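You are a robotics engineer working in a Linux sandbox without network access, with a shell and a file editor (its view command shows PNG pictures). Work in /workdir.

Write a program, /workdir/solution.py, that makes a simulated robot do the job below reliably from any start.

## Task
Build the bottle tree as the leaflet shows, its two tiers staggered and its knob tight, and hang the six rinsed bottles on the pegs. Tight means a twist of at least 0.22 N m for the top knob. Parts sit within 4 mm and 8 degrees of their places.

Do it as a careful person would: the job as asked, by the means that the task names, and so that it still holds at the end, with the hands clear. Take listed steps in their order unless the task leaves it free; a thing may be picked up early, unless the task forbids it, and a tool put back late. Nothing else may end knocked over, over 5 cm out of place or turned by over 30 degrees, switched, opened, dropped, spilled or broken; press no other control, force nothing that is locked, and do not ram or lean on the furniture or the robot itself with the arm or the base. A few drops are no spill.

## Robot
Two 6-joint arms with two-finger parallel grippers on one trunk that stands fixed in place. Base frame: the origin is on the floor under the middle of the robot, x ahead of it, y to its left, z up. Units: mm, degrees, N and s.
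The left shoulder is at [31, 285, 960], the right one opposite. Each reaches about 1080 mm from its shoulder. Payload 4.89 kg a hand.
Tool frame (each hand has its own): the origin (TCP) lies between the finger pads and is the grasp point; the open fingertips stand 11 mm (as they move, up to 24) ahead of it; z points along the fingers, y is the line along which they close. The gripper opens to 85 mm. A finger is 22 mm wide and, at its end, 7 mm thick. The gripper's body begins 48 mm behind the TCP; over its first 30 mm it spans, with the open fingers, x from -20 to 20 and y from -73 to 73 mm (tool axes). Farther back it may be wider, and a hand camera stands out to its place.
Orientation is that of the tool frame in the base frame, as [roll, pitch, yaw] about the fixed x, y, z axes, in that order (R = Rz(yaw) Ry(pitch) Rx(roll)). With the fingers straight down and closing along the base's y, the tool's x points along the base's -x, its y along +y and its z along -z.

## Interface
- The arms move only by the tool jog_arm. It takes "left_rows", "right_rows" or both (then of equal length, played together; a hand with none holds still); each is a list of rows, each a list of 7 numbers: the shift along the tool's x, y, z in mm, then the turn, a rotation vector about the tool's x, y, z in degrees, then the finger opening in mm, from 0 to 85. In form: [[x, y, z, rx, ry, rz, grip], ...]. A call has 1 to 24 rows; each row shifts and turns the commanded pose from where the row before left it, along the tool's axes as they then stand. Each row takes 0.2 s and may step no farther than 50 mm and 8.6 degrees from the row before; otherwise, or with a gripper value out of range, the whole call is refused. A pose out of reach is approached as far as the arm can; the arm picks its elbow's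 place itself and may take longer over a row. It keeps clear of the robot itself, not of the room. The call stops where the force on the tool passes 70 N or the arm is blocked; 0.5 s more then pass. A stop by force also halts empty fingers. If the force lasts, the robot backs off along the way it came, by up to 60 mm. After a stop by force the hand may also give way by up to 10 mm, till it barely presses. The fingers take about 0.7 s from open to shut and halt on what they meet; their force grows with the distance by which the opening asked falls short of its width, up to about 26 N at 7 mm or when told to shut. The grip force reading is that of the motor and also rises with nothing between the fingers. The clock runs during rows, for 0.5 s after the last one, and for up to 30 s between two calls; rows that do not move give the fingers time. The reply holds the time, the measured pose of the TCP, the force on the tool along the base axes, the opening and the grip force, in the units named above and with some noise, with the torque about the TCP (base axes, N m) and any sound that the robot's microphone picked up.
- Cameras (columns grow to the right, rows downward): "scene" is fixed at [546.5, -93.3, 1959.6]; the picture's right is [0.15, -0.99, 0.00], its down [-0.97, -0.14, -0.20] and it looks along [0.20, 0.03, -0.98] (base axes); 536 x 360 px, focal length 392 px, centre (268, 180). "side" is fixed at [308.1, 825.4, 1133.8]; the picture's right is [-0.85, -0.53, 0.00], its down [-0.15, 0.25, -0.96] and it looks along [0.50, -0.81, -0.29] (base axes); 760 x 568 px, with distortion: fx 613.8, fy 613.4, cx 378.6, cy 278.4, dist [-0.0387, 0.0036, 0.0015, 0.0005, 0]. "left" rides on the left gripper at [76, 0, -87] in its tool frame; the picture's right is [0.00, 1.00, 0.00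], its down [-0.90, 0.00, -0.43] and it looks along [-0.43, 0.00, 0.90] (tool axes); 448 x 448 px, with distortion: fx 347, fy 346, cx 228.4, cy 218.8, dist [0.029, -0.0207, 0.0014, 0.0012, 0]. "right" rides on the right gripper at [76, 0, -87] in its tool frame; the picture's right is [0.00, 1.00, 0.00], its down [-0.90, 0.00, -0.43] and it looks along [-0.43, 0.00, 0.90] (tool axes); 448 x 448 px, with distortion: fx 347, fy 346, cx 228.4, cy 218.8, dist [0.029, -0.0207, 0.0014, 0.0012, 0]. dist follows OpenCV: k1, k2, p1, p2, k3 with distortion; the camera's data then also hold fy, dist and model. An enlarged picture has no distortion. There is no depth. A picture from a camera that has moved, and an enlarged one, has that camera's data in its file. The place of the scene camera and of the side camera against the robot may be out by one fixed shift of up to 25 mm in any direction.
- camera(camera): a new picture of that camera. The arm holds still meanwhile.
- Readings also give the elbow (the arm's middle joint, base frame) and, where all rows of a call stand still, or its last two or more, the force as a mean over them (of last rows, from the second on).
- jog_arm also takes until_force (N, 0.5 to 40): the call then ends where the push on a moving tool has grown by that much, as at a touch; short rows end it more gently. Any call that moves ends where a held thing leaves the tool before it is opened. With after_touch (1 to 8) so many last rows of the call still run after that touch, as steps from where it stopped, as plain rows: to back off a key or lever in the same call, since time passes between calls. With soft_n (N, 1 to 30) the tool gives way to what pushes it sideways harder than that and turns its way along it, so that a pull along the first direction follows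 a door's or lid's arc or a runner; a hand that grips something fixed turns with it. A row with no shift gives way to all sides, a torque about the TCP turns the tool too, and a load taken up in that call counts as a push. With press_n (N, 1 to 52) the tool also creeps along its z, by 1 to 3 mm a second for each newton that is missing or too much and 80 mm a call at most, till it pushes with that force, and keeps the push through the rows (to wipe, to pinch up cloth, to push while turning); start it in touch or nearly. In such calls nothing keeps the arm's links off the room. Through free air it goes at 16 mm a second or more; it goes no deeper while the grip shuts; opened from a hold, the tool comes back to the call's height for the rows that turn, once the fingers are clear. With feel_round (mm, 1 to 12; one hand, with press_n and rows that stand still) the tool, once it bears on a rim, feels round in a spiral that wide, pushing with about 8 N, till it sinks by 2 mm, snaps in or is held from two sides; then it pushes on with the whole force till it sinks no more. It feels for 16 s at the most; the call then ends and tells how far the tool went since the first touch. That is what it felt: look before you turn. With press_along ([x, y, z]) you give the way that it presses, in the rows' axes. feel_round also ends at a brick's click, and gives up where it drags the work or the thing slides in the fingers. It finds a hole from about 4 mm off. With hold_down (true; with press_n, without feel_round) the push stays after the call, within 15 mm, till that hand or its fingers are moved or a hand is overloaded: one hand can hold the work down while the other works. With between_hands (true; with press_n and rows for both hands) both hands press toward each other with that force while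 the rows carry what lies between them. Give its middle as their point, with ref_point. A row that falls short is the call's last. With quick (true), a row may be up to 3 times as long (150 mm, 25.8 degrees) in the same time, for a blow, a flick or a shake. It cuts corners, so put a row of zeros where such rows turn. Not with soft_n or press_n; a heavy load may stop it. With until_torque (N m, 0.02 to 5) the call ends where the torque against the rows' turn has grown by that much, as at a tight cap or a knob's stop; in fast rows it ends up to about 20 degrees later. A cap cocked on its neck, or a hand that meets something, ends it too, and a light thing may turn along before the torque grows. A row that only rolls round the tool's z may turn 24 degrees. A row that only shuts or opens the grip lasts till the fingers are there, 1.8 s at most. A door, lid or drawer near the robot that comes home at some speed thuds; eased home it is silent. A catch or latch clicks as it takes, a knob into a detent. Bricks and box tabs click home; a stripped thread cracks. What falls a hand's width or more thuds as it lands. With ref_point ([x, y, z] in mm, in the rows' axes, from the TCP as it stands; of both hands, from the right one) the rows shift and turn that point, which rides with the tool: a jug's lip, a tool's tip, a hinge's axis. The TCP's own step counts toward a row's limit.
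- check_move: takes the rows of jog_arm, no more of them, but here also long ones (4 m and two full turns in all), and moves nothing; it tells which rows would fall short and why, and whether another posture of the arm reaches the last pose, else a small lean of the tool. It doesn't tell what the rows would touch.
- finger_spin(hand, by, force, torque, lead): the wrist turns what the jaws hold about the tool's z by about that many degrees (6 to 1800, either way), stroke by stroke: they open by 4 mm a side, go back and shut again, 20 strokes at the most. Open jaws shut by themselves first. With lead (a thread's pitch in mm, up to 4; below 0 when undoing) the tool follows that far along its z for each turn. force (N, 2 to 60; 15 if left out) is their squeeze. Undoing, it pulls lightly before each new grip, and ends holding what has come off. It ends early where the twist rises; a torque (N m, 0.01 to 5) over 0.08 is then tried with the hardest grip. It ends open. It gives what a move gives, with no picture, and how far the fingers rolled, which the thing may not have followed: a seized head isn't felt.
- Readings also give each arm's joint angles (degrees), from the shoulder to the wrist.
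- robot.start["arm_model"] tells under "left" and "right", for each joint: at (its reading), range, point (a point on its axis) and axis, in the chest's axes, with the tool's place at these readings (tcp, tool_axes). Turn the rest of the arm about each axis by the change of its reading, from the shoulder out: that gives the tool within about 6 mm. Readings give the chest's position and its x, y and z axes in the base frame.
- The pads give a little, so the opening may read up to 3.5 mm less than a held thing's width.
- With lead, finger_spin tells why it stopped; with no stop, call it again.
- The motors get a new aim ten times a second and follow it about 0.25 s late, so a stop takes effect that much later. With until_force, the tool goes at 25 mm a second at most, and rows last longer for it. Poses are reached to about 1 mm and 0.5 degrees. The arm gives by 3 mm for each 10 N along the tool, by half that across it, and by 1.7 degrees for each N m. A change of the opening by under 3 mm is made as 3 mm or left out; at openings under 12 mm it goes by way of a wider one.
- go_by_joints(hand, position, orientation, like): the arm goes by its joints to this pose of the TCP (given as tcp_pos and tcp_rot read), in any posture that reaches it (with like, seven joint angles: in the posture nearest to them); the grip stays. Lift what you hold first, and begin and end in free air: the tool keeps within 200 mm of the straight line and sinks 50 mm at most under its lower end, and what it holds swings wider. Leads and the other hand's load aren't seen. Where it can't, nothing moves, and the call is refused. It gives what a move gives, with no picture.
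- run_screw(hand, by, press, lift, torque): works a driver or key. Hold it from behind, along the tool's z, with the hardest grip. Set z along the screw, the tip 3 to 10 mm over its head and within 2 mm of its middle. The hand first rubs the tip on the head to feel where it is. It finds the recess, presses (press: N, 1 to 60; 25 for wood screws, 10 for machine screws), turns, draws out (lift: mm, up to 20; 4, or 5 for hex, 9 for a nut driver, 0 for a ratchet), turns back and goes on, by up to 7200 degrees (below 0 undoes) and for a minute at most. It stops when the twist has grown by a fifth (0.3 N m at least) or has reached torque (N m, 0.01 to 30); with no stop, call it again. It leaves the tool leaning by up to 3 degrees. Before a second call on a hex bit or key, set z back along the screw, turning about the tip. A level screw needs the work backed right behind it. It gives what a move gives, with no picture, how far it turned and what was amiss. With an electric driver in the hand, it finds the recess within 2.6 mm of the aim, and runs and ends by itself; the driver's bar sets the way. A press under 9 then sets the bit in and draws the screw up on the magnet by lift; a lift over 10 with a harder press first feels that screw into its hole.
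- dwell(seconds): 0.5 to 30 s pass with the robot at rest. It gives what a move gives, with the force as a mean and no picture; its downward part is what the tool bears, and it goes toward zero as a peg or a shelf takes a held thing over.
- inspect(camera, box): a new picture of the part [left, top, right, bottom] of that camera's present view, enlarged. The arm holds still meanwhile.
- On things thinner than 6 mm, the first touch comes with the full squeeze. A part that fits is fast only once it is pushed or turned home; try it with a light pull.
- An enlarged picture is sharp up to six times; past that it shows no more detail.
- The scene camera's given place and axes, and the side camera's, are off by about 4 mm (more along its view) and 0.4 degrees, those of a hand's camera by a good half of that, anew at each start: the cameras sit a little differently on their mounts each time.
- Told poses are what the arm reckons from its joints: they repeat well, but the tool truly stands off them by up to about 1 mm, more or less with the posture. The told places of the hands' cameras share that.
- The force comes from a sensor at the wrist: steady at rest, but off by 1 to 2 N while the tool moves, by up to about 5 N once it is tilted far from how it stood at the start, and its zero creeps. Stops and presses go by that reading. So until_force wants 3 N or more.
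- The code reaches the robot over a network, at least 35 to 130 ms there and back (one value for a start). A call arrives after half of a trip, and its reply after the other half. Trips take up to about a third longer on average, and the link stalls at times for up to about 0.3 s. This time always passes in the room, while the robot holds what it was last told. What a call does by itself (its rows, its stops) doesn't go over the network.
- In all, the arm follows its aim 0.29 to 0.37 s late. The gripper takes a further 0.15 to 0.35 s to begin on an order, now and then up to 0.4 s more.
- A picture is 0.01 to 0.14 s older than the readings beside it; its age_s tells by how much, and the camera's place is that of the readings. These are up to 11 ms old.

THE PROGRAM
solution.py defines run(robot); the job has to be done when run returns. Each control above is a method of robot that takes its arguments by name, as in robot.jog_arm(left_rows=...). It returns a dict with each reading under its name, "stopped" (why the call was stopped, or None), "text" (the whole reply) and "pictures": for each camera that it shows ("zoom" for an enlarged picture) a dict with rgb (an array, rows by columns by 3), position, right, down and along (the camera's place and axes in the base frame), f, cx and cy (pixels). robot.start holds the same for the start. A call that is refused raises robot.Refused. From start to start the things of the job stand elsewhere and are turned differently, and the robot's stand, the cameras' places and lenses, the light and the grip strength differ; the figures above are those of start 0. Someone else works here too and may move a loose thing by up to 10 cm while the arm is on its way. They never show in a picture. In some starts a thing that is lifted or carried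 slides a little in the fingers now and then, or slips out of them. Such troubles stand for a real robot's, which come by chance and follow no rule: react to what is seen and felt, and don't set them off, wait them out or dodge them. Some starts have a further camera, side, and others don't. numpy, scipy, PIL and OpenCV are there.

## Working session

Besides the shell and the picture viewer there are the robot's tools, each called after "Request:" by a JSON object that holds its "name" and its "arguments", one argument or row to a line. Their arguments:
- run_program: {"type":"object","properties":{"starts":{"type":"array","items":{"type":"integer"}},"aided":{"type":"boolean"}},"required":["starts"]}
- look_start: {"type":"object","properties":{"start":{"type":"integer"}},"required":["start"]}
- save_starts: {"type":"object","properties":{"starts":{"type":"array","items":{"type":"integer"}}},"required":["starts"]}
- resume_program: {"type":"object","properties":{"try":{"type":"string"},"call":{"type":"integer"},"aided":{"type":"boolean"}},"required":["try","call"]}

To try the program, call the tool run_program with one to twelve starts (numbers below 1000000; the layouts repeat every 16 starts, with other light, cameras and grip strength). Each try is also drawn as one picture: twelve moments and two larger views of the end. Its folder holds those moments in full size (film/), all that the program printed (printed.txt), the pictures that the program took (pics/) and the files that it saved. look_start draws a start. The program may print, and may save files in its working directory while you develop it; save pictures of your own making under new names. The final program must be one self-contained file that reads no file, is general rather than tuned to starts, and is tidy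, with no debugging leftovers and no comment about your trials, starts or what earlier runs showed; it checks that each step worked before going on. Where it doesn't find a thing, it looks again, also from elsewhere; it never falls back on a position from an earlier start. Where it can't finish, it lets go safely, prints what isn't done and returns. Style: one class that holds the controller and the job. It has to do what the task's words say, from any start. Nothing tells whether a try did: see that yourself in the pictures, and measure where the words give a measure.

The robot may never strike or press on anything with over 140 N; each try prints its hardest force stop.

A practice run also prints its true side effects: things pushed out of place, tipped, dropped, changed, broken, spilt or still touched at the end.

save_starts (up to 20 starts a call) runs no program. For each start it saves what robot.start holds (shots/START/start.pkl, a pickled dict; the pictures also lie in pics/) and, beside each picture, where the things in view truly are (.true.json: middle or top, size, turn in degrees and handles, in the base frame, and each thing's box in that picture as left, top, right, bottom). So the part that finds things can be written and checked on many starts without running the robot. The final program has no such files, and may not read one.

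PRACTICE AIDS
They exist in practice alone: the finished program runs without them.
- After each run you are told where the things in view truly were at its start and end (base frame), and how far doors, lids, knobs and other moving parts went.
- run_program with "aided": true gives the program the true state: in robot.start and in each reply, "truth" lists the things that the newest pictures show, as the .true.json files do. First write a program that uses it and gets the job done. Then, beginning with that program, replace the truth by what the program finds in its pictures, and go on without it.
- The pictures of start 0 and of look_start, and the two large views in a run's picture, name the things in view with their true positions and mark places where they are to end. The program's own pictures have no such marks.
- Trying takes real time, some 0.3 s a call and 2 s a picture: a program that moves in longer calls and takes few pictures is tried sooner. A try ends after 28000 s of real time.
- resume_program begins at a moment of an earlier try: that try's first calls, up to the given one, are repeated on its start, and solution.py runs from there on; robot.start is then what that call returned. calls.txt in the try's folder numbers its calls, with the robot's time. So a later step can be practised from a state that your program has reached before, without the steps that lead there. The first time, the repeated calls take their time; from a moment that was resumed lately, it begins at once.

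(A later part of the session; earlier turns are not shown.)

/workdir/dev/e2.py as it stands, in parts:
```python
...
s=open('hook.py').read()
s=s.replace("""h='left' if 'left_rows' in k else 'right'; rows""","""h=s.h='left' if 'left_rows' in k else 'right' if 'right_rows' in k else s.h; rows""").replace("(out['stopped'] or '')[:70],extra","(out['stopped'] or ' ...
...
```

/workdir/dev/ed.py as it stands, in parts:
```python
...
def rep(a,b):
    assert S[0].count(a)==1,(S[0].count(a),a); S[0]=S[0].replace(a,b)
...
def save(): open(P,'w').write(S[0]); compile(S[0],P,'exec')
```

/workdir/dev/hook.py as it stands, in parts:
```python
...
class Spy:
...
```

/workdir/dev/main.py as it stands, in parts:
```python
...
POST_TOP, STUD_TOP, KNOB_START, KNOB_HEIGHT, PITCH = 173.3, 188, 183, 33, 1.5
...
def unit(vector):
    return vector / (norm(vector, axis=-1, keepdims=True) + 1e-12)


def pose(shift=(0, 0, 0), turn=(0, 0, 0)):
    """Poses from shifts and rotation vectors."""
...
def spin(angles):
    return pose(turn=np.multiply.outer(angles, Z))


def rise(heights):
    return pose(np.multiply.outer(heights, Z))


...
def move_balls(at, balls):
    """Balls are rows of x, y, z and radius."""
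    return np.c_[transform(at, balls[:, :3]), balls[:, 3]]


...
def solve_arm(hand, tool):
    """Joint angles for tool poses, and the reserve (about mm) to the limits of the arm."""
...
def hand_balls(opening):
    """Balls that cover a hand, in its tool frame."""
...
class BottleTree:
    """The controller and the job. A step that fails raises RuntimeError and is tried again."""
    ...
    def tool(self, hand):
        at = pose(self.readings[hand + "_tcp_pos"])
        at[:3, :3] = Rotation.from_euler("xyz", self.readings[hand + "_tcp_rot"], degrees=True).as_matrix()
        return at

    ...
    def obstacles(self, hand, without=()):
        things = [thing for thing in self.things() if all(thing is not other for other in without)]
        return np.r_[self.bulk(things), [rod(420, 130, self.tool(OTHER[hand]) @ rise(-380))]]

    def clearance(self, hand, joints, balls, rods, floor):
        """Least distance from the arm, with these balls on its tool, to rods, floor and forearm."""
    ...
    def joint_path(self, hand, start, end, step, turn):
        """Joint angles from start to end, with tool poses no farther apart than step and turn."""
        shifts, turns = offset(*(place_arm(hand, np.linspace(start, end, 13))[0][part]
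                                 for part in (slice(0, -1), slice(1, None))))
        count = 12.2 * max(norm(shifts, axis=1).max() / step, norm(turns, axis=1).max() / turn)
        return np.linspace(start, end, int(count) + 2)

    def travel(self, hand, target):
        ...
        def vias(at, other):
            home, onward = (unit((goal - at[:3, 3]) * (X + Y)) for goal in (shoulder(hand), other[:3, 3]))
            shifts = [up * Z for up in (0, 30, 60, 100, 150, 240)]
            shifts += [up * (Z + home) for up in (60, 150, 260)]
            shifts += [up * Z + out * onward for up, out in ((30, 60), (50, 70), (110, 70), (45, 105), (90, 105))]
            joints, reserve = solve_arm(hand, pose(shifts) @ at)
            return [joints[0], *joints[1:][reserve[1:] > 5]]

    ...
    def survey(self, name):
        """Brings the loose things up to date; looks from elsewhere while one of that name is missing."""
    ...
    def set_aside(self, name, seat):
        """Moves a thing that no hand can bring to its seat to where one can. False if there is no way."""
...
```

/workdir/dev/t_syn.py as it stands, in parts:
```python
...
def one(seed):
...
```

```bash
cd /workdir; sed -n 960,1402p dev/main.py; cat dev/t_syn.py
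```

```text
    def way_off(self, thing):
        """The shifts that free a loose thing: straight up, or out from under what is mounted."""
        balls, lift = balls_of(thing), thing.kind.lift * Z
        swept = balls[:, :3] + np.linspace(lift / 5, lift, 5)[:, None]
        if all((rod_distance(swept, move_rods(other.pose, other.kind.rods)) > balls[:, 3]).all()
               for other in self.mounted if other.name != "sleeve"):
            return np.array([lift])
        return 25 * Z + np.outer((0, 90), unit((middle_of(thing) - self.base.pose[:3, 3]) * (X + Y)))

    def plan(self, hand, thing, way):
        """The cheapest grasp with which a hand can take a thing and set it down along a way."""
        kind, grasps = thing.kind, thing.kind.grasps
        rods, others = self.obstacles(hand), self.obstacles(hand, [thing])
        take_turns = np.concatenate([kind.turns, *(flip @ kind.turns for flip in kind.flips)])
        take = thing.pose @ take_turns @ grasps.tools[:, None]
        stations = [(take @ rise(back), kind.opening) for back in (0, -BACK_OFF)]
        taking = self.strain(hand, stations, rods, self.table)
        stations = [(at @ take, kind.width) for at in (np.eye(4), *pose(self.way_off(thing)))]
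        taking += self.strain(hand, stations, others, self.table)
        stations = [(at @ kind.turns @ grasps.tools[:, None], kind.width) for at in way]
        stations += [(stations[-1][0] @ rise(back), kind.width + 14) for back in (0, -BACK_OFF / 2, -BACK_OFF)]
        putting = self.strain(hand, stations, others, self.table)
        costs = grasps.costs + taking.min(1) + putting.min(1)
        best = costs.argmin()
        return Record(cost=costs[best], hand=hand, thing=thing, hold=inv(grasps.tools[best]),
                      grip=grasps.grips[best], width=grasps.widths[best],
                      take_turn=take_turns[taking[best].argmin()], put_turn=kind.turns[putting[best].argmin()])

    def cheapest(self, choices, way):
        """The cheapest plan for any of these pairs of a hand and a thing, if there is one."""
        plans = [self.plan(hand, thing, way) for hand, thing in choices]
        return min((plan for plan in plans if np.isfinite(plan.cost)), key=lambda plan: plan.cost, default=None)

    def best_plan(self, name, seat, hands):
        """A plan for a loose thing of that name; if it can be, with one of these hands from its side."""
        things, way = self.candidates(name), self.way_on(name, seat)
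        own = []
        for hand in hands:
            near = [thing for thing in things if SIDE[hand] * (middle_of(thing)[1] - seat[1, 3]) > -150]
            near.sort(key=lambda thing: norm(middle_of(thing) - shoulder(hand)))
            own += [(hand, thing) for thing in near[:2]]
        return self.cheapest(own, way) or self.cheapest(product(SIDE, things), way)

    def free_spots(self, size):
        """The roomiest spots between the places where the things lay at first."""
        middles = [middle_of(thing) * (X + Y) + self.table * Z for thing in self.layout]
        spots = np.concatenate([np.linspace(*pair, 7) for pair in product(middles, repeat=2)])
        spots, chosen = spots[spots[:, 0] < self.base.pose[0, 3] + 40], []
        room = rod_distance(spots + 10 * Z, self.bulk(self.things()))
        while len(chosen) < 6 and room.max() > size + 10:
            chosen.append(spots[room.argmax()])
            room[norm(spots - chosen[-1], axis=1) < 80] = 0
        return chosen

    # ------------------------------------------------------------ handling

    def holds(self, hand, width):
        return abs(self.readings[hand + "_opening"] - width + 1) < 5

    def check_hold(self):
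        if not self.holds(self.held.hand, self.held.width):
            raise RuntimeError(f"the {self.held.hand} hand does not hold the {self.held.thing.name}")

    def seize(self, plan):
        """Looks at a thing from close by and closes the fingers on it."""
        hand, thing = plan.hand, plan.thing
        thing.pose = thing.pose @ plan.take_turn
        self.opening[hand] = float(thing.kind.opening)
        self.travel(hand, thing.pose @ inv(plan.hold) @ rise(-BACK_OFF))
        shot = self.take(hand, middle_of(thing), thing.kind.size + 25)
        shot.spread = shot.spread / 10
        found = self.resting_body(thing, (8, 8, 0.3, 0.3, 0.3, 6))
        self.fit([shot], [found], (10, 7, 4, 2, 1.2))
        if found.support < 0.5:
            self.forget(thing)
            raise RuntimeError(f"the {thing.name} is no longer where it was")
        grasp = thing.pose @ inv(plan.hold)
        self.settle(hand, grasp @ rise(-BACK_OFF))
        if not self.line(hand, grasp, 10, until_force=7):
            for side in (-1, 1):
                fingertip = pose((-11, side * (thing.kind.opening / 2 + 4), 14), 90 * Y)
                self.bumps.append(rod(22, 2, self.tool(hand) @ fingertip))
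            self.line(hand, grasp @ rise(-BACK_OFF), 20)
            raise RuntimeError(f"the {hand} hand met something on its way to the {thing.name}")
        self.settle(hand, grasp)
        plan.hold, plan.origin, self.bumps = inv(self.tool(hand)) @ thing.pose, thing.pose, []
        self.grip(hand, plan.width - 8)

    def release(self, hand, opening):
        self.held = None
        self.grip(hand, opening)
        self.line(hand, self.tool(hand) @ rise(-BACK_OFF), 20)

    def pick(self, plan):
        self.seize(plan)
        self.held = plan
        self.forget(plan.thing)
        self.check_hold()
        for tool in pose(self.way_off(plan.thing)) @ self.tool(plan.hand):
            self.require(self.line(plan.hand, tool, 20))
            self.check_hold()

    def measure_hold(self, carrier, seat):
        """Measures the held thing against what it is to go on. Gives the seat as it now stands."""
        plan, before = self.held, carrier.pose
        hand, thing = plan.hand, plan.thing
        tool = self.tool(hand)
        thing.pose = tool @ plan.hold
        shots = [self.take(hand), self.take(OTHER[hand], thing.pose[:3, 3], thing.kind.size + 45),
                 self.take("scene", thing.pose[:3, 3], 150)]
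        shots[0].spread = shots[0].spread / 10
        for shot in shots[1:]:
            shot.spread = np.repeat((1, 0.1), 3)
        held = body([thing], thing.pose @ plan.grip, (3, 0.7, 4, 1, 5, 4))
        tree = self.tree_body() if carrier is self.base else body([carrier], before, (2, 2, 1, 0.5, 0.5, 2))
        for reaches in ((8, 5, 3, 2, 1.2), (30, 22, 16, 12, 8, 5, 3, 2, 1.2)):
            self.fit(shots, [held, tree], reaches)
            if held.support > 0.6 and tree.support > 0.6:
                plan.hold = inv(tool) @ thing.pose
                return carrier.pose @ inv(before) @ seat
            held.spread = np.multiply(held.spread, 3)
        raise RuntimeError(f"the {thing.name} or its place is not seen as it should be")

    def slide(self, seat, height, step):
        """Moves the held thing along its bore to a height over its seat. Gives the height reached."""
        hand, hold = self.held.hand, self.held.hold
        for _ in range(3):
            went = self.line(hand, seat @ rise(height) @ inv(hold), step, until_force=6)
            self.check_hold()
            push = (self.force(hand) - self.held.free_force) @ seat[:3, 2]
            if went or push > 5:
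                break
        return (inv(seat) @ self.tool(hand) @ hold)[2, 3]

    def feel_in(self, seat):
        """Feels round for the hole and presses the held thing in. Gives the height reached."""
        hand, tool = self.held.hand, self.tool(self.held.hand)
        down = -(inv(tool) @ seat)[:3, 2]
        self.follow(hand, np.array([tool] * 3), press_n=8, feel_round=2.5, press_along=down.tolist())
        self.check_hold()
        return (inv(seat) @ self.tool(hand) @ self.held.hold)[2, 3]

    def put(self, carrier, seat):
        """Carries the held thing to its seat, slides it home and lets go."""
        plan = self.held
        hand, name = plan.hand, plan.thing.name
        seat = seat @ plan.put_turn
        entry = self.entry_height(name, seat)
        inside = max(entry - ENTRY_GAP - (16 if name == "bottle" else 32), 3)
        self.travel(hand, seat @ rise(entry) @ inv(plan.hold))
        for _ in range(ATTEMPTS):
            self.check_hold()
            self.settle(hand, seat @ rise(entry) @ inv(plan.hold))
            seat = self.measure_hold(carrier, seat)
            target = seat @ rise(entry) @ inv(plan.hold)
            shift, turn = offset(self.tool(hand), target)
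            if norm(shift) > 4 or norm(turn) > 3:
                continue
            self.settle(hand, target)
            plan.free_force = self.force(hand)
            for height, step in ((inside, 3), (3, 10), (-1.5, 1.5)):
                reached = self.slide(seat, height, step)
                if reached > height + 3:
                    break
            if name == "knob" and reached > 2:
                reached = self.feel_in(seat)
            if reached < 3:
                self.release(hand, plan.width + 14)
                return
            self.require(self.line(hand, seat @ rise(entry) @ inv(plan.hold), 10))
        raise RuntimeError(f"the {name} does not go on")

    def let_go(self):
        """Sets a held thing down, if it can where it was taken, and frees the hand."""
        plan = self.held
        if not plan:
            return
        hand, thing = plan.hand, plan.thing
        if self.holds(hand, plan.width):
            with suppress(RuntimeError):
                self.travel(hand, rise(thing.kind.lift) @ plan.origin @ inv(plan.hold))
            height = (self.tool(hand) @ plan.hold)[2, 3] - plan.origin[2, 3]
            self.line(hand, rise(-height - 8) @ self.tool(hand), 4, until_force=5)
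            thing.pose = self.tool(hand) @ plan.hold
            self.loose.append(thing)
        self.release(hand, thing.kind.opening)

    def set_aside(self, name, seat):
        """Moves a thing that no hand can bring to its seat to where one can. False if there is no way."""
        things, kind = self.candidates(name), KINDS[name]
        for family, spot in product(kind.rests[:2], self.free_spots(kind.size)):
            for rest in sorted(family[::max(len(family) // 6, 1)], key=lambda rest: abs(rest[1, 2])):
                moved = lay_thing(name, rest, spot)
                if self.cheapest(product(SIDE, [moved]), self.way_on(name, seat)):
                    plan = self.cheapest(product(SIDE, things), rise([kind.lift, 0]) @ moved.pose)
                    if plan:
                        self.pick(plan)
                        plan.origin = moved.pose @ plan.put_turn
                        self.let_go()
                        self.park()
                        return True
        return False

    def reach_to(self, hand, peg):
        return norm((peg @ rise(190))[:3, 3] - shoulder(hand))

    def farthest(self, at, turns=(0, 60)):
        """How far the nearer arm has to reach to the farthest bottle of a tree on a base there."""
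        pegs = np.concatenate([at @ rise(STACK[1][1]) @ spin(turn) @ PEGS for turn in turns])
        return max(min(self.reach_to(hand, peg) for hand in SIDE) for peg in pegs)

    def draw_near(self):
        """Draws the bare base, by its post, to a place within reach near where it stood at first."""
        start, reach = self.base.pose, self.farthest(self.base.pose)
        if reach < REACH:
            return
        rim, rods, options = lathe((125, 10), (125, 28)), self.bulk(self.loose), []
        for step in product(range(-70, 1, 5), range(-40, 41, 10), [0]):
            shift = (self.base_home + step - start[:3, 3]) * (X + Y)
            way = pose(np.linspace(shift / 5, shift, 5)) @ start
            left = max(self.farthest(way[-1]), REACH - 5)
            if left < reach - 4 and rod_distance(transform(way, rim), rods).min() > 8:
                options.append((left + norm(step) / 4 + 20 * (norm(step) > 45), shift, way))
        for _, shift, way in sorted(options, key=lambda option: option[0])[:5]:
            plan = self.cheapest(product(SIDE, [self.base]), way)
            if plan:
                self.seize(plan)
                self.line(plan.hand, pose(shift) @ self.tool(plan.hand), 8, until_force=35)
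                self.release(plan.hand, self.base.kind.opening)
                self.calibrate()
                print("The base is drawn within reach.")
                return

    def tier_turn(self):
        """The next tier's turn on the post: staggered, with the peg farthest from both arms on top."""
        if self.tiers():
            return round(offset(self.base.pose, self.tiers()[0].pose)[1][2] / 60) * 60 + 60
        return min((0, 60), key=lambda turn: self.farthest(self.base.pose, [turn]))

    def bring_out_knob(self):
        """Sets the knob aside if the tree, once built, would stand in the way to it."""
        self.survey("knob")
        later, seat = copy(self), self.base.pose @ rise(KNOB_START)
        later.mounted, later.loose = [], [thing for thing in self.loose if thing.name in ("knob", "bottle")]
        for name, height in STACK[:-1]:
            later.mounted.append(make_thing(name, self.base.pose @ rise(height) @ spin(later.tier_turn())))
        plan = later.best_plan("knob", seat, SIDE)
        if not plan or plan.cost > 50:
            self.set_aside("knob", seat)

    def in_place(self, thing, slack=4):
        """Whether a mounted thing is seen where it is thought to be; if so, its pose is refined."""
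        self.park()
        seat, kind = thing.pose, thing.kind
        shots = [self.take(camera, middle_of(thing), kind.size + 30) for camera in self.cameras]
        found = body([thing], seat, (1.5, 1.5, slack, 4, 4, 4))
        thing.kind = Record(**{**vars(kind), "groups": kind.marks})
        self.fit(shots, [found])
        thing.kind = kind
        if found.support > 0.5 and abs(found.shift[2]) < slack and angle(seat[:3, 2], thing.pose[:3, 2]) < 8:
            return True
        thing.pose = seat
        return False

    def mount(self, name, carrier, place, hands=tuple(SIDE)):
        """Brings a loose thing to a place on its carrier, and makes sure that it is there."""
        for _ in range(ATTEMPTS):
            felt_home = False
            try:
                self.survey(name)
                if not self.mounted:
                    self.draw_near()
                    self.bring_out_knob()
                plan = self.best_plan(name, carrier.pose @ place, hands)
                if not plan:
                    if self.set_aside(name, carrier.pose @ place):
                        continue
                    raise RuntimeError(f"no hand can bring a {name} to its place")
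                self.pick(plan)
                self.put(carrier, carrier.pose @ place)
                felt_home = True
            except RuntimeError as trouble:
                print(f"{name}: {trouble}")
                self.let_go()
                self.track()
            thing = make_thing(name, carrier.pose @ place, carrier)
            self.mounted.append(thing)
            if self.in_place(thing):
                return thing
            self.mounted.pop()
            if felt_home:
                self.find_loose("scene")
                if self.missing(name):
                    self.mounted.append(thing)
                    return thing
        raise RuntimeError(f"a {name} could not be put in its place")

    # ------------------------------------------------------------ the knob

    def plan_stroke(self, knob):
        """The hand, grasp and range of headings with the longest free turn about the knob."""
        headings = np.arange(-360, 361, 5)
        strokes = []
        for hand, lean, flip in product(SIDE, (0, 5, 10, 15, 20, 25), (0, 180)):
            grasp = rise(29) @ leaning(lean, flip)
            tools = pose(knob.pose[:3, 3]) @ spin(headings) @ grasp
            stations = [(tools, 54), (rise(KNOB_START - knob.pose[2, 3] + self.table - 9) @ tools, 54),
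                        (tools @ rise(-30), 54)]
            rods = self.obstacles(hand)
            joints, reserve = solve_arm(hand, tools)
            free = np.isfinite(self.strain(hand, stations, rods[rods[:, 2] < knob.pose[2, 3] - 1], self.table))
            free &= (reserve > 8) & (abs(np.gradient(joints[:, 5])) < 15)
            edges = np.flatnonzero(np.diff(np.r_[False, free, False])).reshape(-1, 2)
            for low, high in edges:
                sweep = min(headings[high - 1] - headings[low], 190)
                middle = (headings[high - 1] + headings[low]) / 2
                strokes.append(Record(hand=hand, grasp=grasp, sweep=sweep, start=middle + sweep / 2,
                                      merit=sweep - 2 * lean - flip / 20))
        strokes = [stroke for stroke in strokes if stroke.sweep >= 30]
        if not strokes:
            raise RuntimeError("no hand can turn the knob")
        return max(strokes, key=lambda stroke: stroke.merit)

    def tighten(self, knob):
        """Screws the knob down, stroke by stroke, till the twist at rest shows that it is tight."""
        stroke = self.plan_stroke(knob)
        hand, end = stroke.hand, stroke.start - stroke.sweep
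        foot = np.append(self.base.pose[:2, 3], knob.pose[2, 3])

        def tools(headings):
            return pose(foot) @ spin(headings) @ stroke.grasp

        def heading():
            x, y, _ = (self.tool(hand) @ inv(stroke.grasp))[:3, 0]
            middle = stroke.start - stroke.sweep / 2
            return (np.degrees(np.arctan2(y, x)) - middle + 180) % 360 - 180 + middle

        def turn(by, **options):
            tool = self.tool(hand)
            path = pose(tool[:3, 3]) @ spin(np.linspace(0, -by, int(by / 5) + 2)) @ pose(-tool[:3, 3]) @ tool
            return self.follow(hand, path, **options)

        def twist():
            self.readings = self.robot.dwell(seconds=0.5)
            return self.readings[hand + "_moment"][2]

        def is_tight(idle):
            return any(felt - idle > limit for felt, limit in zip(sorted(twists)[::-1], TIGHT_TWISTS))

        self.opening[hand] = 54.0
        self.travel(hand, tools(stroke.start) @ rise(-30))
        self.settle(hand, tools(stroke.start) @ rise(-30))
        ready = self.line(hand, tools(stroke.start), 10, until_force=7)
        twists, bearing = [], False
        for _ in range(int(360 * 9 / stroke.sweep) if ready else 0):
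            self.settle(hand, tools(stroke.start), 1.5)
            idle = twist()
            self.grip(hand, 30)
            if not self.holds(hand, knob.kind.width):
                break
            first = self.tool(hand)
            for _ in range(30):
                if heading() < end + 4 or is_tight(idle):
                    break
                if bearing:
                    turn(4)
                elif not turn(heading() - end, until_torque=0.2, soft_n=3) or heading() > end + 4:
                    # The hand swings back after such a stop, which may undo the knob a little.
                    twists, bearing = [], True
                    continue
                twists.append(twist())
                if len(twists) > 3 or not bearing:
                    bearing = max(twists[-4:]) - idle > BEARING_TWIST
            # A hand that gives way circles round the true axis.
            foot[:2] = (first + self.tool(hand))[:2, 3] / 2
            foot[2] = max(foot[2] - PITCH * (stroke.start - heading()) / 360, self.table + STACK[-1][1])
            self.grip(hand, 54)
            if bearing and is_tight(twist()):
                self.tight = True
                break
            back = tools(np.linspace(heading(), stroke.start, int(abs(stroke.start - heading()) / 22) + 2))
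            if not self.follow(hand, np.r_[[self.tool(hand)], back[1:]], quick=True):
                break
        self.release(hand, 54)

    # ------------------------------------------------------------ the steps

    def build(self):
        """Threads sleeves and tiers on the post."""
        for name, height in STACK[:-1]:
            self.mount(name, self.base, rise(height) @ spin(self.tier_turn()))
            print(f"The {name} is on.")

    def fasten(self):
        """Sets the knob on its stud and screws it down on the upper tier."""
        knob = self.mount("knob", self.base, rise(KNOB_START))
        for _ in range(3):
            try:
                self.tighten(knob)
            except RuntimeError as trouble:
                print(f"knob: {trouble}")
            knob.pose = self.base.pose @ rise(STACK[-1][1])
            self.track()
            if self.tight and self.in_place(knob, 3):
                print("The knob is tight.")
                return
            self.tight, knob.pose = False, knob.pose @ rise(5)
            if not self.in_place(knob, 9):
                self.mounted.pop()
                knob = self.mount("knob", self.base, rise(KNOB_START))
        raise RuntimeError("the knob does not get tight")

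    def hang(self):
        """Fills the lower tier's pegs, then the upper one's, the far pegs first."""
        places = [(tier, peg) for tier in self.tiers()
                  for peg in sorted(PEGS, key=lambda at: -(tier.pose @ at)[0, 3])]
        for count, (tier, peg) in enumerate(places):
            bias = [np.subtract(*(self.reach_to(hand, each.pose @ at) ** 8 for hand in SIDE))
                    for each, at in places[count:]]
            on_left = sum(middle_of(thing)[1] > self.base.pose[1, 3]
                          for thing in self.loose if thing.name == "bottle")
            self.mount("bottle", tier, peg, ["left" if sorted(bias).index(bias[0]) < on_left else "right"])
            print(f"Bottle {count + 1} hangs.")

    def run(self):
        try:
            self.calibrate()
            self.build()
            self.fasten()
            self.hang()
            print("The bottle tree is built and holds the six bottles.")
        except RuntimeError as trouble:
            print(f"Stopped: {trouble}.")
            with suppress(RuntimeError):
                self.let_go()
                self.park()
            hung = sum(thing.name == "bottle" for thing in self.mounted)
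            print(f"Not done: {len(STACK) - len(self.mounted) + hung} parts are not on the post, the knob is "
                  f"{'' if self.tight else 'not '}tight, {KINDS['bottle'].count - hung} bottles do not hang.")


def run(robot):
    BottleTree(robot).run()
"offline: whole job planned kinematically on jittered layouts"
from reach import *
import main,time
def jitter(seed):
    if seed<0: return world(-seed-1)
    rng=np.random.default_rng(seed)
    for _ in range(500):
        s=world(int(rng.integers(16)) if seed<1000 else 13); sh=np.array([*rng.uniform(-1,1,2)*(15,40),0])
        def move(ts,r,a):
            c=np.mean([middle_of(t) for t in ts],0)*(X+Y); d=pose(c+sh+np.array([*rng.uniform(-r,r,2),0]))@spin(rng.uniform(-a,a))@pose(-c)
            for t in ts: t.pose=d@t.pose
        move([s.base],20,180); B=[t for t in s.loose if t.name=='bottle']
        for side in(1,-1): move([t for t in B if middle_of(t)[1]*side>0],20,8)
        for t in s.loose:
            if t.name!='bottle': move([t],30,180)
        s.layout=[]; ok=True
        for t in s.loose:
            b=balls_of(t); o=[x for x in s.things() if x is not t and not(x.name==t.name=='bottle')]
            ok&=(rod_distance(b[:,:3],s.bulk(o))-b[:,3]).min()>18 and middle_of(t)[0]>640
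        if ok: s.layout=[make_thing(t.name,t.pose) for t in s.loose]; s.base_home=s.base.pose[:3,3]; return s
def one(seed):
    s=jitter(seed); out=[]; main.print=lambda *a:None; b0=s.base.pose.copy()
    def put(h,at): s.readings[h+'_tcp_pos']=at[:3,3]; s.readings[h+'_tcp_rot']=Rotation.from_matrix(at[:3,:3]).as_euler('xyz',degrees=True)
    def follow(h,path,**o):
        if s.drag: s.base.pose=path[-1]@inv(path[0])@s.base.pose; s.drag=False
        put(h,path[-1]); s.readings['stopped']=None; return True
    s.drag=False; s.follow=follow; s.check_hold=lambda:0; s.holds=lambda *a:True; s.calibrate=lambda:(s.park(),out.append('DRAWN'+f1(s.base.pose[:2,3]-b0[:2,3])))
    def seize(p):
        p.thing.pose=p.thing.pose@p.take_turn; s.opening[p.hand]=p.thing.kind.opening; g=p.thing.pose@inv(p.hold)
        s.travel(p.hand,g@rise(-BACK_OFF)); put(p.hand,g); p.origin=p.thing.pose; s.opening[p.hand]=p.width-8; s.drag=p.thing is s.base
    s.seize=seize; s.survey=lambda n:0
    def aside(n,seat):
        if BottleTree.set_aside(s,n,seat): s.loose[-1].pose=rise(8)@s.loose[-1].pose; out.append('ASIDE'+f1(middle_of(s.loose[-1]))); return True
        out.append('NOASIDE')
    s.set_aside=aside
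    def mount(name,carrier,place,hands=tuple(SIDE)):
        try:
            s.park()
            if not s.mounted: s.draw_near(); s.bring_out_knob()
            seat=carrier.pose@place; p=s.best_plan(name,seat,hands)
            if not p:
                s.set_aside(name,seat); s.park(); p=s.best_plan(name,seat,hands)
            s.pick(p); s.travel(p.hand,seat@p.put_turn@rise(s.entry_height(name,seat))@inv(p.hold)); put(p.hand,seat@p.put_turn@inv(p.hold)); s.release(p.hand,p.width+14)
            out.append(f'{p.hand[0]}{p.cost:.0f}')
        except (RuntimeError,AttributeError) as e:
            out.append(f'X[{name}:{e}]'); s.held=None; c=s.candidates(name)
            if len(c)+sum(t.name==name for t in s.mounted)>=KINDS[name].count: s.forget(c[0])
        t=make_thing(name,carrier.pose@place,carrier); s.mounted.append(t); return t
    s.mount=mount
    try:
        for h in SIDE: s.take=lambda *a:0; w,c=s.views_of_base(h); out.append(f'v{len(c)}')
        s.build(); k=mount('knob',s.base,rise(KNOB_START)); s.park()
        st=s.plan_stroke(k); out.append(f'[{st.sweep}]'); s.opening[st.hand]=54; s.travel(st.hand,pose(k.pose[:3,3])@spin(st.start)@st.grasp@rise(-30))
        k.pose=s.base.pose@rise(174); s.hang(); s.park()
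    except RuntimeError as e: out.append(f'XX {e}')
    return f'{seed} {f1(b0[:2,3])} {np.degrees(np.arctan2(b0[1,0],b0[0,0]))%60:.0f} '+' '.join(out)
if __name__=='__main__':
    with mp.Pool(2) as p:
        for r in p.imap(one,eval(sys.argv[1])): print(r,flush=True)
```

```bash
cd /workdir/dev; export OMP_NUM_THREADS=1; export PYTHONPATH=.:$PYTHONPATH; time python3 t_syn.py '[1027,1028,1013,-14]'; cat reach.py | head -60; cat hook.py; cat mk.sh; cat h_full.py
```

```text
1027 (832.3 90.6) 19 v4 v3 l31 r5 l31 l7 X[knob:no free way for the left hand] [190] l19 r13 l13 r13 l11 r14
1028 (850.3 72.3) 25 v4 v3 l31 l4 l30 r4 X[knob:no free way for the left hand] [190] l19 r13 l13 r14 l12 r15
1013 (835.2 23.9) 40 v4 v3 NOASIDE l32 l4 l30 r6 l83 [190] l14 r13 l14 r17 l12 r14
-14 (820.0 45.0) 35 v4 v3 l31 l6 l30 r5 l25 [190] l15 r13 l14 r14 l12 r15
"offline: can every step be planned with the base at (x,y,yaw)?"
from replay import *
import multiprocessing as mp
class R: Refused=KeyError
def world(n):
    r=R(); r.start=pickle.load(open(f'/workdir/shots/{n}/start.pkl','rb')); s=BottleTree(r); s.table=740.
    for t in json.load(open(f'/workdir/shots/{n}/pics/000_scene.true.json'))['things']:
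        k,c,_=true_pose(t)
        if k=='base': s.base=make_thing(k,pose(c)@spin(t['yaw']))
        elif k=='bottle': s.loose.append(make_thing(k,pose(c)@spin(t['yaw']-90)@pose(turn=90*Y)@rise(-95)))
        elif k and 'cradle' not in t['name']: s.loose.append(make_thing(k,pose(c)@spin(t['yaw'])))
    s.readings=dict(s.readings)
    for h in SIDE:
        at=s.aim(h,np.array([390,400*SIDE[h],1130]),WORK_MIDDLE+120*Z); s.readings[h+'_tcp_pos']=at[:3,3]; s.readings[h+'_tcp_rot']=Rotation.from_matrix(at[:3,:3]).as_euler('xyz',degrees=True)
    s.layout=[make_thing(t.name,t.pose) for t in s.loose]; s.base_home=s.base.pose[:3,3]
    return s
def sim(a):
    n,x,y,yaw=a; s=world(n); s.base.pose=pose((x,y,740))@spin(yaw); out=[]
    def mount(name,carrier,place,hands=tuple(SIDE)):
        try:
            p=s.best_plan(name,carrier.pose@place,hands); out.append(f'{p.hand[0]}{p.cost:.0f}'); s.forget(p.thing)
        except (RuntimeError,AttributeError): out.append('X'+name[0]); s.forget([t for t in s.loose if t.name==name][0])
        t=make_thing(name,carrier.pose@place); s.mounted.append(t); return t
    s.mount=mount; main.print=lambda *a:None
    s.build(); k=mount('knob',s.base,rise(KNOB_START))
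    try: st=s.plan_stroke(k); out.append(f'[{st.sweep} lean{angle(st.grasp[:3,2],-Z):.0f}]')
    except RuntimeError: out.append('XSTROKE')
    k.pose=s.base.pose@rise(174); s.hang()
    return f'{a} '+' '.join(out)
if __name__=='__main__':
    A=[(4,x,y,yaw) for x in(930,960,990) for y in(0,60) for yaw in(-93,-70)]+[(4,900,0,-93)]
    with mp.Pool(2) as p:
        for r in p.imap(sim,A): print(r)


# ======================= development hook (not part of the final program)
import pickle, sys, time
def true_pose(t):
    c=np.array(t['centre']); n=t['name']
    if 'wine' in n: return 'bottle',c,t
    if 'tier' in n: return 'tier',(pose(c)@spin(t['yaw'])@pose((-23,0,-49)))[:3,3],t
    for k,h in(('base',94),('sleeve',20),('knob',16.5)):
        if k in n: return k,c-h*Z,t
    return None,None,t
def f1(v): return '('+' '.join(f'{x:.1f}' for x in np.ravel(v))+')'
class Spy:
    def __init__(s,r): s.r=r; s.start=r.start; s.Refused=r.Refused; s.truth=r.start.get('truth'); s.n=0; s.log=open('moves.txt','w',buffering=1)
    def __getattr__(s,name):
        def call(**k):
            out=getattr(s.r,name)(**k); s.n+=1
            if name=='inspect': s.truth=out.get('truth'); s.truths[s.n]=s.truth
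            else:
                h=s.h='left' if 'left_rows' in k else 'right' if 'right_rows' in k else s.h; rows=k.get(h+'_rows',[])
                fr=sys._getframe(1); names=[]
                while fr and len(names)<4: names.append(fr.f_code.co_name); fr=fr.f_back
                extra=out['text'].split('chest axes')[-1].split(']]')[-1].strip()[:200]
                if 'tighten' in names: extra+=' '+str([(t['name'][-4:],t['yaw']) for t in out.get('truth') or [] if 'knob' in t['name'] or 'base' in t['name']])
                if 'hear' in out['text'] or 'sound' in out['text']: extra+=' SOUND '+' '.join(l for l in out['text'].split('\n') if 'hear' in l or 'sound' in l)[:120]
                print(s.n,out['clock'],h[0],'<'.join(n for n in names if n not in('follow','require')),len(rows),f1(out[h+'_tcp_pos']),'F',f1(out[h+'_wrist_force']),'M',out[h+'_moment'],'g',out[h+'_opening'],(out['stopped'] or '')[:70] if not extra else '',extra,file=s.log)
            return out
        return call
    truths={}; h='left'
class Dev(BottleTree):
    nfit=0
    def take(s,name,*a):
        shot=BottleTree.take(s,name,*a); shot.call=s.robot.n; shot.pic=len(s.robot.truths)-1; shot.name=name; return shot
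    def identify(s,camera,guesses):
        n=len(s.loose); BottleTree.identify(s,camera,guesses)
        if len(s.loose)>n:
            th=s.loose[-1]; k=th.name; P=[transform(th.pose@spin(a),np.array([{'sleeve':(0,0,20),'knob':(0,0,16.5),'tier':(23,0,49),'bottle':(0,0,95)}[k]],float))[0] for a in(0,120,240)]
            T=[t for tr in list(s.robot.truths.values())[-3:] for t in tr or [] if t['name'].endswith(k)]
            e=min([(norm(p-t['centre']),f1(p-t['centre'])+f" truetilt {t['tilt']}") for p in P for t in T],default=(0,''))[1]
            print(f'  identify {k} by {camera} of {len(guesses)} score {th.score:.2f} at {f1(middle_of(th))} tilt {angle(th.pose[:3,2],Z):.0f} err {e}',file=s.robot.log)
        else: print(f'  reject {guesses[0].name} of {len(guesses)} at {f1(middle_of(guesses[0]))}',file=s.robot.log)
    def seize(s,plan):
        print(f'  plan {plan.thing.name} {plan.hand} cost {plan.cost:.0f} grasp {f1(inv(plan.hold)[:3,3])} lean {angle(inv(plan.hold)[:3,2],-Z):.0f}',file=s.robot.log); BottleTree.seize(s,plan)
    def fit(s,shots,bodies,reaches=(8,5,3,2,1.2),cameras=()):
        who=sys._getframe(1).f_code.co_name
        if who in('match','find_loose'): return BottleTree.fit(s,shots,bodies,reaches,cameras)
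        s.nfit+=1
        ev=s.things()+([s.held.thing] if s.held else [])
        keep=[sh.rgb for sh in shots]; allt={id(t):t for t in ev+[t for b in bodies for t,_ in b.starts]}.values(); kinds=[t.kind for t in allt]
        for sh in shots: sh.rgb=None
        for t in allt: t.kind=None
        with open('fits.pkl','ab') as f: pickle.dump(dict(n=s.nfit,who=who,shots=shots,bodies=bodies,ev=ev,reaches=reaches,cameras=cameras,truth=[s.robot.truths.get(sh.call) for sh in shots]),f)
        for sh,r in zip(shots,keep): sh.rgb=r
        for t,k in zip(allt,kinds): t.kind=k
        BottleTree.fit(s,shots,bodies,reaches,cameras)
        T=[true_pose(t) for sh in shots for t in (s.robot.truths.get(sh.call) or [])]
        for b in bodies:
            th=b.things[0]; p=th.pose[:3,3]+(95*th.pose[:3,2] if th.name=='bottle' else 0); yaw=np.degrees(np.arctan2(th.pose[1,0],th.pose[0,0]))
            e=min([(norm(p-c),f1(p-c)+(f' yaw {(yaw-t["yaw"]+30)%60-30:.1f}' if n in('base','tier') else '')) for n,c,t in T if n==th.name],default=(0,''))[1]
            d=inv(b.frame)@th.pose@inv(b.starts[0][1])@b.frame
            print(f'  fit{s.nfit} {who} {th.name} seen {b.seen} sup {b.support:.2f} at {f1(p)} moved {f1(offset(np.eye(4),d))} err {e}',file=s.robot.log)
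#!/bin/sh
cd /workdir; cat dev/main.py dev/hook.py dev/${1:-h_full.py} > solution.py; python3 -c "import solution"; date
def run(robot):
    t=time.time(); Dev(Spy(robot)).run(); print('real',round(time.time()-t),'cpu',round(time.process_time()))
real	0m40.439s
user	1m11.606s
sys	0m3.727s
```

```bash
cd /workdir/dev; export OMP_NUM_THREADS=1; export PYTHONPATH=.:$PYTHONPATH; sed -e "s/out.append(f'X\[{name}:{e}\]')/out.append(f'X[{name}:{e} held {bool(s.held)} cost {p.cost:.0f} lean {angle(inv(p.hold)[:3,2],-Z):.0f} at {f1(middle_of(p.thing)-s.base.pose[:3,3])} tool {f1(s.tool(p.hand)[:3,:])}]')/" t_syn.py > t_syn2.py; time python3 t_syn2.py '[1027,1028]'
```

```text
1027 (832.3 90.6) 19 v4 v3 l31 r5 l31 l7 X[knob:no free way for the left hand held True cost 22 lean 50 at (176.3 47.0 24.5) tool (-0.4 0.7 0.5 1008.5 0.5 0.7 -0.5 137.6 -0.8 0.0 -0.6 785.5)] [190] l19 r13 l13 r13 l11 r14
1028 (850.3 72.3) 25 v4 v3 l31 l4 l30 r4 X[knob:no free way for the left hand held True cost 44 lean 50 at (178.9 21.4 24.5) tool (-0.4 0.8 0.4 1029.1 0.5 0.6 -0.6 93.7 -0.8 0.0 -0.6 785.5)] [190] l19 r13 l13 r14 l12 r15
real	0m19.806s
user	0m36.484s
sys	0m2.340s
```

```bash
cd /workdir/dev; export OMP_NUM_THREADS=1; export PYTHONPATH=.:$PYTHONPATH; cp main.py main_v10.py; cat ed.py; python3 - <<'E'
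from ed import *
rep("""            joints, reserve = solve_arm(hand, pose(shifts) @ at)
            return [joints[0]""","""            shifts += [up * Z - 80 * unit(at[:3, 2] * (X + Y)) for up in (30, 110)]
            joints, reserve = solve_arm(hand, pose(shifts) @ at)
            return [joints[0]""")
save()
E
time python3 t_syn2.py '[1027,1028]'
```

```text
"usage: from ed import *; rep(old,new); fn(name,newsrc); save()"
import re
P='/workdir/dev/main.py'; S=[open(P).read()]
def rep(a,b):
    assert S[0].count(a)==1,(S[0].count(a),a); S[0]=S[0].replace(a,b)
def fn(name,new):
    m=re.search(r'^( *)def '+name+r'\(',S[0],re.M) if not name.startswith('.') else re.search(r'^(    )def '+name[1:]+r'\(',S[0],re.M)
    ind=len(m.group(1)); lines=S[0][m.start():].split('\n'); n=1
    while n<len(lines) and (not lines[n].strip() or len(lines[n])-len(lines[n].lstrip())>ind): n+=1
    while not lines[n-1].strip(): n-=1
    new=new.strip('\n')
    if not new: 
        while not lines[n].strip(): n+=1
    S[0]=S[0][:m.start()]+'\n'.join(([new] if new else [])+lines[n:])
def save(): open(P,'w').write(S[0]); compile(S[0],P,'exec')
1027 (832.3 90.6) 19 v4 v3 l31 r5 l31 l7 X[knob:no free way for the left hand held True cost 22 lean 50 at (176.3 47.0 24.5) tool (-0.4 0.7 0.5 1008.5 0.5 0.7 -0.5 137.6 -0.8 0.0 -0.6 785.5)] [190] l19 r13 l13 r13 l11 r14
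1028 (850.3 72.3) 25 v4 v3 l31 l4 l30 r4 l44 [190] l19 r13 l13 r14 l12 r15
real	0m23.401s
user	0m43.085s
sys	0m2.466s
```

```bash
cd /workdir/dev; export OMP_NUM_THREADS=1; export PYTHONPATH=.:$PYTHONPATH; cat > t_r27.py <<'E'
import t_syn
from t_syn import *
T=BottleTree.travel
def travel(s,hand,target):
    try: T(s,hand,target)
    except RuntimeError:
        if s.held:
            balls, rods = hand_balls(s.opening[hand]), s.obstacles(hand)
            balls = np.r_[balls, move_balls(s.held.hold, s.held.thing.kind.balls)]
            at=s.tool(hand); j0,r0=solve_arm(hand,at); print('start',f1(j0),r0,s.clearance(hand,j0[None],balls,rods,s.table))
            j1,r1=solve_arm(hand,target); print('target',f1(target[:3]),f1(j1),r1)
            for up in (0,30,60,100,150,240):
                for a in range(0,360,45):
                    for d in (0,60,110):
                        if d==0 and a: continue
                        j,r=solve_arm(hand,pose(up*Z+d*spin(a)[:3,0])@at)
                        if r>5:
                            c=s.clearance(hand,s.joint_path(hand,j0,j,20,6),balls,rods,s.table)[1:].min()
                            if c>0:
                                best=max(s.clearance(hand,s.joint_path(hand,j,solve_arm(hand,rise(u)@target)[0],20,6),balls,rods,s.table).min() for u in (0,30,60,100,150))
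                                print(up,a,d,round(r),round(c,1),round(best,1))
        raise
BottleTree.travel=travel
print(one(1027))
E
python3 t_r27.py
```

```text
start (1.1 74.0 46.8 161.1 57.5 -32.4) 64.95888855812632 [16.]
target (-0.6 0.2 0.8 832.3 0.1 1.0 -0.1 90.6 -0.8 0.0 -0.6 966.0) (14.7 39.8 88.2 177.9 92.7 2.3) 136.36652043220596
0 0 0 65 16.0 -18.8
0 0 60 6 15.0 -9.0
0 45 60 31 15.7 -8.7
0 90 60 72 13.4 -11.7
0 90 110 74 13.8 0.2
0 135 60 82 10.1 -25.1
0 135 110 80 7.2 -18.1
0 315 60 13 15.3 -39.2
30 0 0 68 6.8 -16.8
30 0 60 8 21.1 -4.9
30 45 60 34 23.1 -7.1
30 90 60 77 23.5 -3.7
30 90 110 77 20.9 7.2
30 135 60 83 23.1 -18.4
30 135 110 80 20.2 -18.2
30 315 60 16 3.9 -29.0
60 0 60 10 26.0 -0.3
60 45 60 35 26.8 -2.6
60 90 60 81 25.2 -4.0
60 90 110 77 24.6 11.4
60 135 60 83 19.8 -7.8
60 135 110 80 23.7 -15.1
100 0 60 10 19.6 11.8
100 45 60 35 22.9 10.0
100 90 60 81 21.6 2.5
100 90 110 77 26.7 23.3
100 135 60 83 16.7 7.5
100 135 110 80 20.9 -14.0
150 0 60 7 14.0 35.1
150 45 60 32 16.6 31.4
150 90 60 78 17.4 24.0
150 90 110 77 23.5 42.6
150 135 60 83 11.3 12.3
150 135 110 80 5.5 -0.8
150 315 60 15 0.4 5.9
240 45 60 19 11.9 70.0
240 90 60 64 11.4 70.0
240 90 110 69 20.0 70.0
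240 135 60 83 7.2 67.4
240 135 110 80 13.8 59.2
1027 (832.3 90.6) 19 v4 v3 l31 r5 l31 l7 X[knob:no free way for the left hand] [190] l19 r13 l13 r13 l11 r14
```

```bash
cd /workdir/dev; export OMP_NUM_THREADS=1; export PYTHONPATH=.:$PYTHONPATH; python3 - <<'E'
from ed import *
rep("""            shifts += [up * Z - 80 * unit(at[:3, 2] * (X + Y)) for up in (30, 110)]
""","""            shifts += [140 * Z + out * np.cross(Z, home) for out in (-90, 90)]
""")
save()
E
time python3 t_syn.py 'list(range(-16,0))+list(range(1000,1040))'
```

```text
-16 (879.0 -50.0) 28 v3 v3 r31 r6 r32 l7 r19 [135] r25 l13 r14 l19 r12 l16
-15 (862.0 2.0) 33 v3 v3 r31 l5 l33 r7 l15 [135] l24 r13 l14 r17 l12 r15
-14 (820.0 45.0) 35 v4 v3 l31 l6 l30 r5 l25 [190] l15 r13 l14 r14 l12 r15
-13 (881.0 55.0) 21 v3 v3 l31 r4 r30 l5 l15 [135] r23 l13 r15 l20 r12 l15
-12 (901.0 -59.0) 41 v3 v3 r31 l5 l30 r6 r14 [135] l21 r14 l15 r26 l13 r14
-11 (866.0 -6.0) 28 v3 v3 r31 r5 l43 l17 r15 [135] r24 l13 r15 l17 r12 l16
-10 (849.0 -66.0) 1 v3 v4 r31 l6 l31 r7 l15 [190] r13 l15 l14 r49 r14 l14
-9 (878.0 -39.0) 7 v3 v3 DRAWN(-15.0 -10.0) r31 r5 r31 l9 l14 [160] r14 l14 l16 r62 r13 l14
-8 (873.0 -34.0) 25 v3 v3 l31 r5 r30 l5 l15 [145] r24 l13 r15 l18 r12 l15
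-7 (886.0 -44.0) 8 v3 v3 DRAWN(-25.0 -10.0) r31 r5 r30 l5 l14 [190] r14 l14 l16 r70 r13 l14
-6 (865.0 1.0) 27 v3 v3 r31 r4 r30 l5 l15 [135] r24 l13 r15 l17 r12 l16
-5 (881.0 15.0) 35 v3 v3 l31 r6 l30 l8 r15 [120] l24 r13 l15 r18 l12 r15
-4 (874.0 -5.0) 35 v3 v3 l31 l4 l30 r5 r15 [135] l24 r13 l15 r18 l12 r15
-3 (866.0 -71.0) 27 v3 v4 r31 r6 r30 l4 l15 [190] r17 l13 r14 l19 r12 l16
-2 (880.0 -64.0) 37 v3 v3 l32 r5 l33 l11 r15 [145] r28 l13 r14 l16 r12 l15
-1 (888.0 -59.0) 34 v3 v3 l32 r6 l33 l5 r15 [140] r29 l13 r14 l18 r12 l15
1000 (822.5 63.7) 32 v4 v3 l31 l5 l30 r6 l20 [190] l15 r13 l14 r15 l12 r15
1001 (804.3 19.4) 38 v4 v4 l31 l4 l31 r5 l38 [190] l14 r13 l14 r16 l12 r15
1002 (845.8 66.9) 25 v4 v3 r31 r6 l30 l7 l36 [190] l18 r13 l13 r14 l11 r15
1003 (835.6 10.5) 14 v4 v3 l31 r5 r30 l5 l39 [190] r15 l13 r19 l22 r13 l14
1004 (812.2 -2.8) 23 v4 v4 ASIDE(683.3 139.6 765.0) l31 r4 r31 l5 l14 [190] r14 l13 r14 l16 r12 l14
1005 (827.7 46.3) 18 v4 v3 l31 r4 r30 l6 l19 [190] r17 l13 r15 l17 r13 l14
1006 (828.3 41.3) 16 v4 v3 l32 r6 r30 l6 l19 [190] r16 l13 r14 l18 r13 l14
1007 (846.3 60.6) 42 v4 v3 l31 l6 l30 r6 l40 [190] l14 r13 l14 r20 l12 r15
1008 (828.3 44.6) 16 v4 v3 r31 r6 r30 l6 l26 [190] r16 l13 r15 l19 r13 l14
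1009 (832.0 30.3) 58 v4 v3 ASIDE(689.1 161.5 765.0) l31 l5 r31 r6 r14 [190] l13 r14 r14 l49 l14 r14
1010 (845.9 90.3) 38 v4 v3 l31 l6 l30 r5 l24 [190] l15 r13 r13 l34 l12 r16
1011 (834.5 57.4) 15 v4 v3 l31 r4 r30 l6 l38 [190] r19 l13 r19 l20 r13 l14
1012 (846.1 63.3) 36 v4 v3 ASIDE(681.7 167.4 765.0) l31 l6 l30 r5 r14 [190] l15 r13 l14 r17 l12 r16
1013 (835.2 23.9) 40 v4 v3 NOASIDE l32 l4 l30 r6 l83 [190] l14 r13 l14 r17 l12 r14
1014 (839.7 28.5) 35 v4 v3 ASIDE(681.9 138.6 765.0) r31 l6 r32 r6 r14 [190] l15 r13 l14 r16 l12 r15
1015 (820.8 59.8) 36 v4 v3 ASIDE(676.5 194.4 765.0) l31 l4 l30 r6 r14 [190] l15 r13 l14 r16 l12 r15
1016 (833.0 24.8) 11 v4 v3 l31 l6 r30 r8 l24 [190] r15 l13 r15 l25 r14 l14
1017 (840.4 13.8) 18 v3 v3 ASIDE(692.8 145.0 765.0) l31 l5 r31 r8 l14 [190] r16 l13 r19 l20 r13 l15
1018 (828.8 50.1) 20 v4 v3 r31 l5 r31 r7 l26 [190] r18 l13 r19 l16 r13 l14
1019 (853.8 13.9) 36 v3 v3 r31 l5 l30 r6 l45 [150] l19 r13 l15 r17 l12 r15
1020 (842.6 74.1) 22 v4 v3 ASIDE(688.7 197.5 765.0) l31 l4 l31 r4 l14 [190] l21 r13 l13 r13 l12 r14
1021 (829.2 6.8) 9 v4 v3 r31 r5 r30 l6 l24 [190] r14 l13 r14 l29 r13 l14
1022 (807.0 26.5) 49 v4 v4 l31 l6 l30 r7 l34 [190] l14 r13 l17 r22 l13 r14
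1023 (811.7 1.7) 10 v4 v4 l31 l6 r30 r7 l25 [190] r13 l13 r14 l21 r14 l14
1024 (830.9 25.1) 24 v4 v3 l31 r6 r30 l5 l35 [190] r17 l13 r15 l16 r12 l14
1025 (841.3 30.8) 26 v4 v3 ASIDE(694.4 151.0 765.0) l31 l6 l30 r7 r14 [190] l17 r13 l14 r14 l12 r14
1026 (807.3 20.2) 3 v4 v4 l31 l5 l31 r8 l18 [190] r13 l13 r18 l28 r14 l14
1027 (832.3 90.6) 19 v4 v3 l31 r5 l31 l7 l22 [190] l19 r13 l13 r13 l11 r14
1028 (850.3 72.3) 25 v4 v3 l31 l4 l30 r4 l44 [190] l19 r13 l13 r14 l12 r15
1029 (830.1 57.2) 46 v4 v3 ASIDE(791.5 -120.4 765.0) l31 r5 l30 l7 r17 [190] l14 r13 r13 l40 l13 r15
1030 (824.6 10.0) 32 v4 v3 l31 l4 l30 r4 l42 [190] l15 r13 l14 r14 l12 r16
1031 (818.6 75.0) 51 v4 v3 l31 l4 l31 r5 l20 [190] l14 r14 r14 l34 l14 r14
1032 (851.2 32.3) 12 v3 v3 r31 l5 l31 r7 l41 [190] r18 l13 r15 l28 r13 l14
Still running in the background as job /tmp/bash_jobs.1000/eeb17e4f80e9 (pid 8285).
```

```bash
cd /workdir/dev; cat /tmp/bash_jobs.1000/eeb17e4f80e9/rc; tail -9 /tmp/bash_jobs.1000/eeb17e4f80e9/stdout; cat /tmp/bash_jobs.1000/eeb17e4f80e9/stderr; diff main.py main_v10.py; ps aux | grep t_syn | head
```

```text
0
1031 (818.6 75.0) 51 v4 v3 l31 l4 l31 r5 l20 [190] l14 r14 r14 l34 l14 r14
1032 (851.2 32.3) 12 v3 v3 r31 l5 l31 r7 l41 [190] r18 l13 r15 l28 r13 l14
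1033 (846.7 79.9) 55 v4 v3 r31 r5 l30 l7 l24 [190] l13 r14 r14 l50 l13 r14
1034 (827.4 60.6) 58 v4 v3 l31 l5 l30 r6 l31 [190] l13 r14 r14 l39 l13 r14
1035 (847.5 28.7) 12 v4 v3 ASIDE(709.3 148.6 765.0) l31 r6 r31 l7 l14 [190] r17 l13 r19 l26 r13 l14
1036 (831.9 41.4) 26 v4 v3 l31 l6 l31 r6 l36 [190] l17 r13 l14 r14 l12 r14
1037 (816.5 51.8) 6 v4 v3 r32 r6 l31 l6 l24 [190] r14 l13 r18 l24 r14 l14
1038 (847.4 37.8) 47 v4 v3 ASIDE(687.3 172.9 765.0) r31 l5 l30 r5 r14 [190] l14 r14 l18 r23 l13 r15
1039 (830.8 13.1) 46 v4 v3 l31 l5 l30 r7 l37 [190] l14 r13 l14 r22 l13 r15

real	10m50.566s
user	20m36.351s
sys	0m42.636s
664d663
<             shifts += [140 * Z + out * np.cross(Z, home) for out in (-90, 90)]
agent     8317  0.0  0.0   4320  2664 ?        S    21:31   0:00 grep t_syn
```

```bash
cd /workdir/dev; cat > h_aside.py <<'E'
class Forced(Dev):
    def bring_out_knob(s):
        s.survey("knob")
        if not getattr(s,'did',0):
            s.did=1; print('aside', s.set_aside("knob", s.base.pose @ rise(KNOB_START)))
def run(robot):
    t=time.time(); Forced(Spy(robot)).run(); print('real',round(time.time()-t),'cpu',round(time.process_time()))
E
./mk.sh h_aside.py
```

```text
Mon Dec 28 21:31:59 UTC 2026
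```

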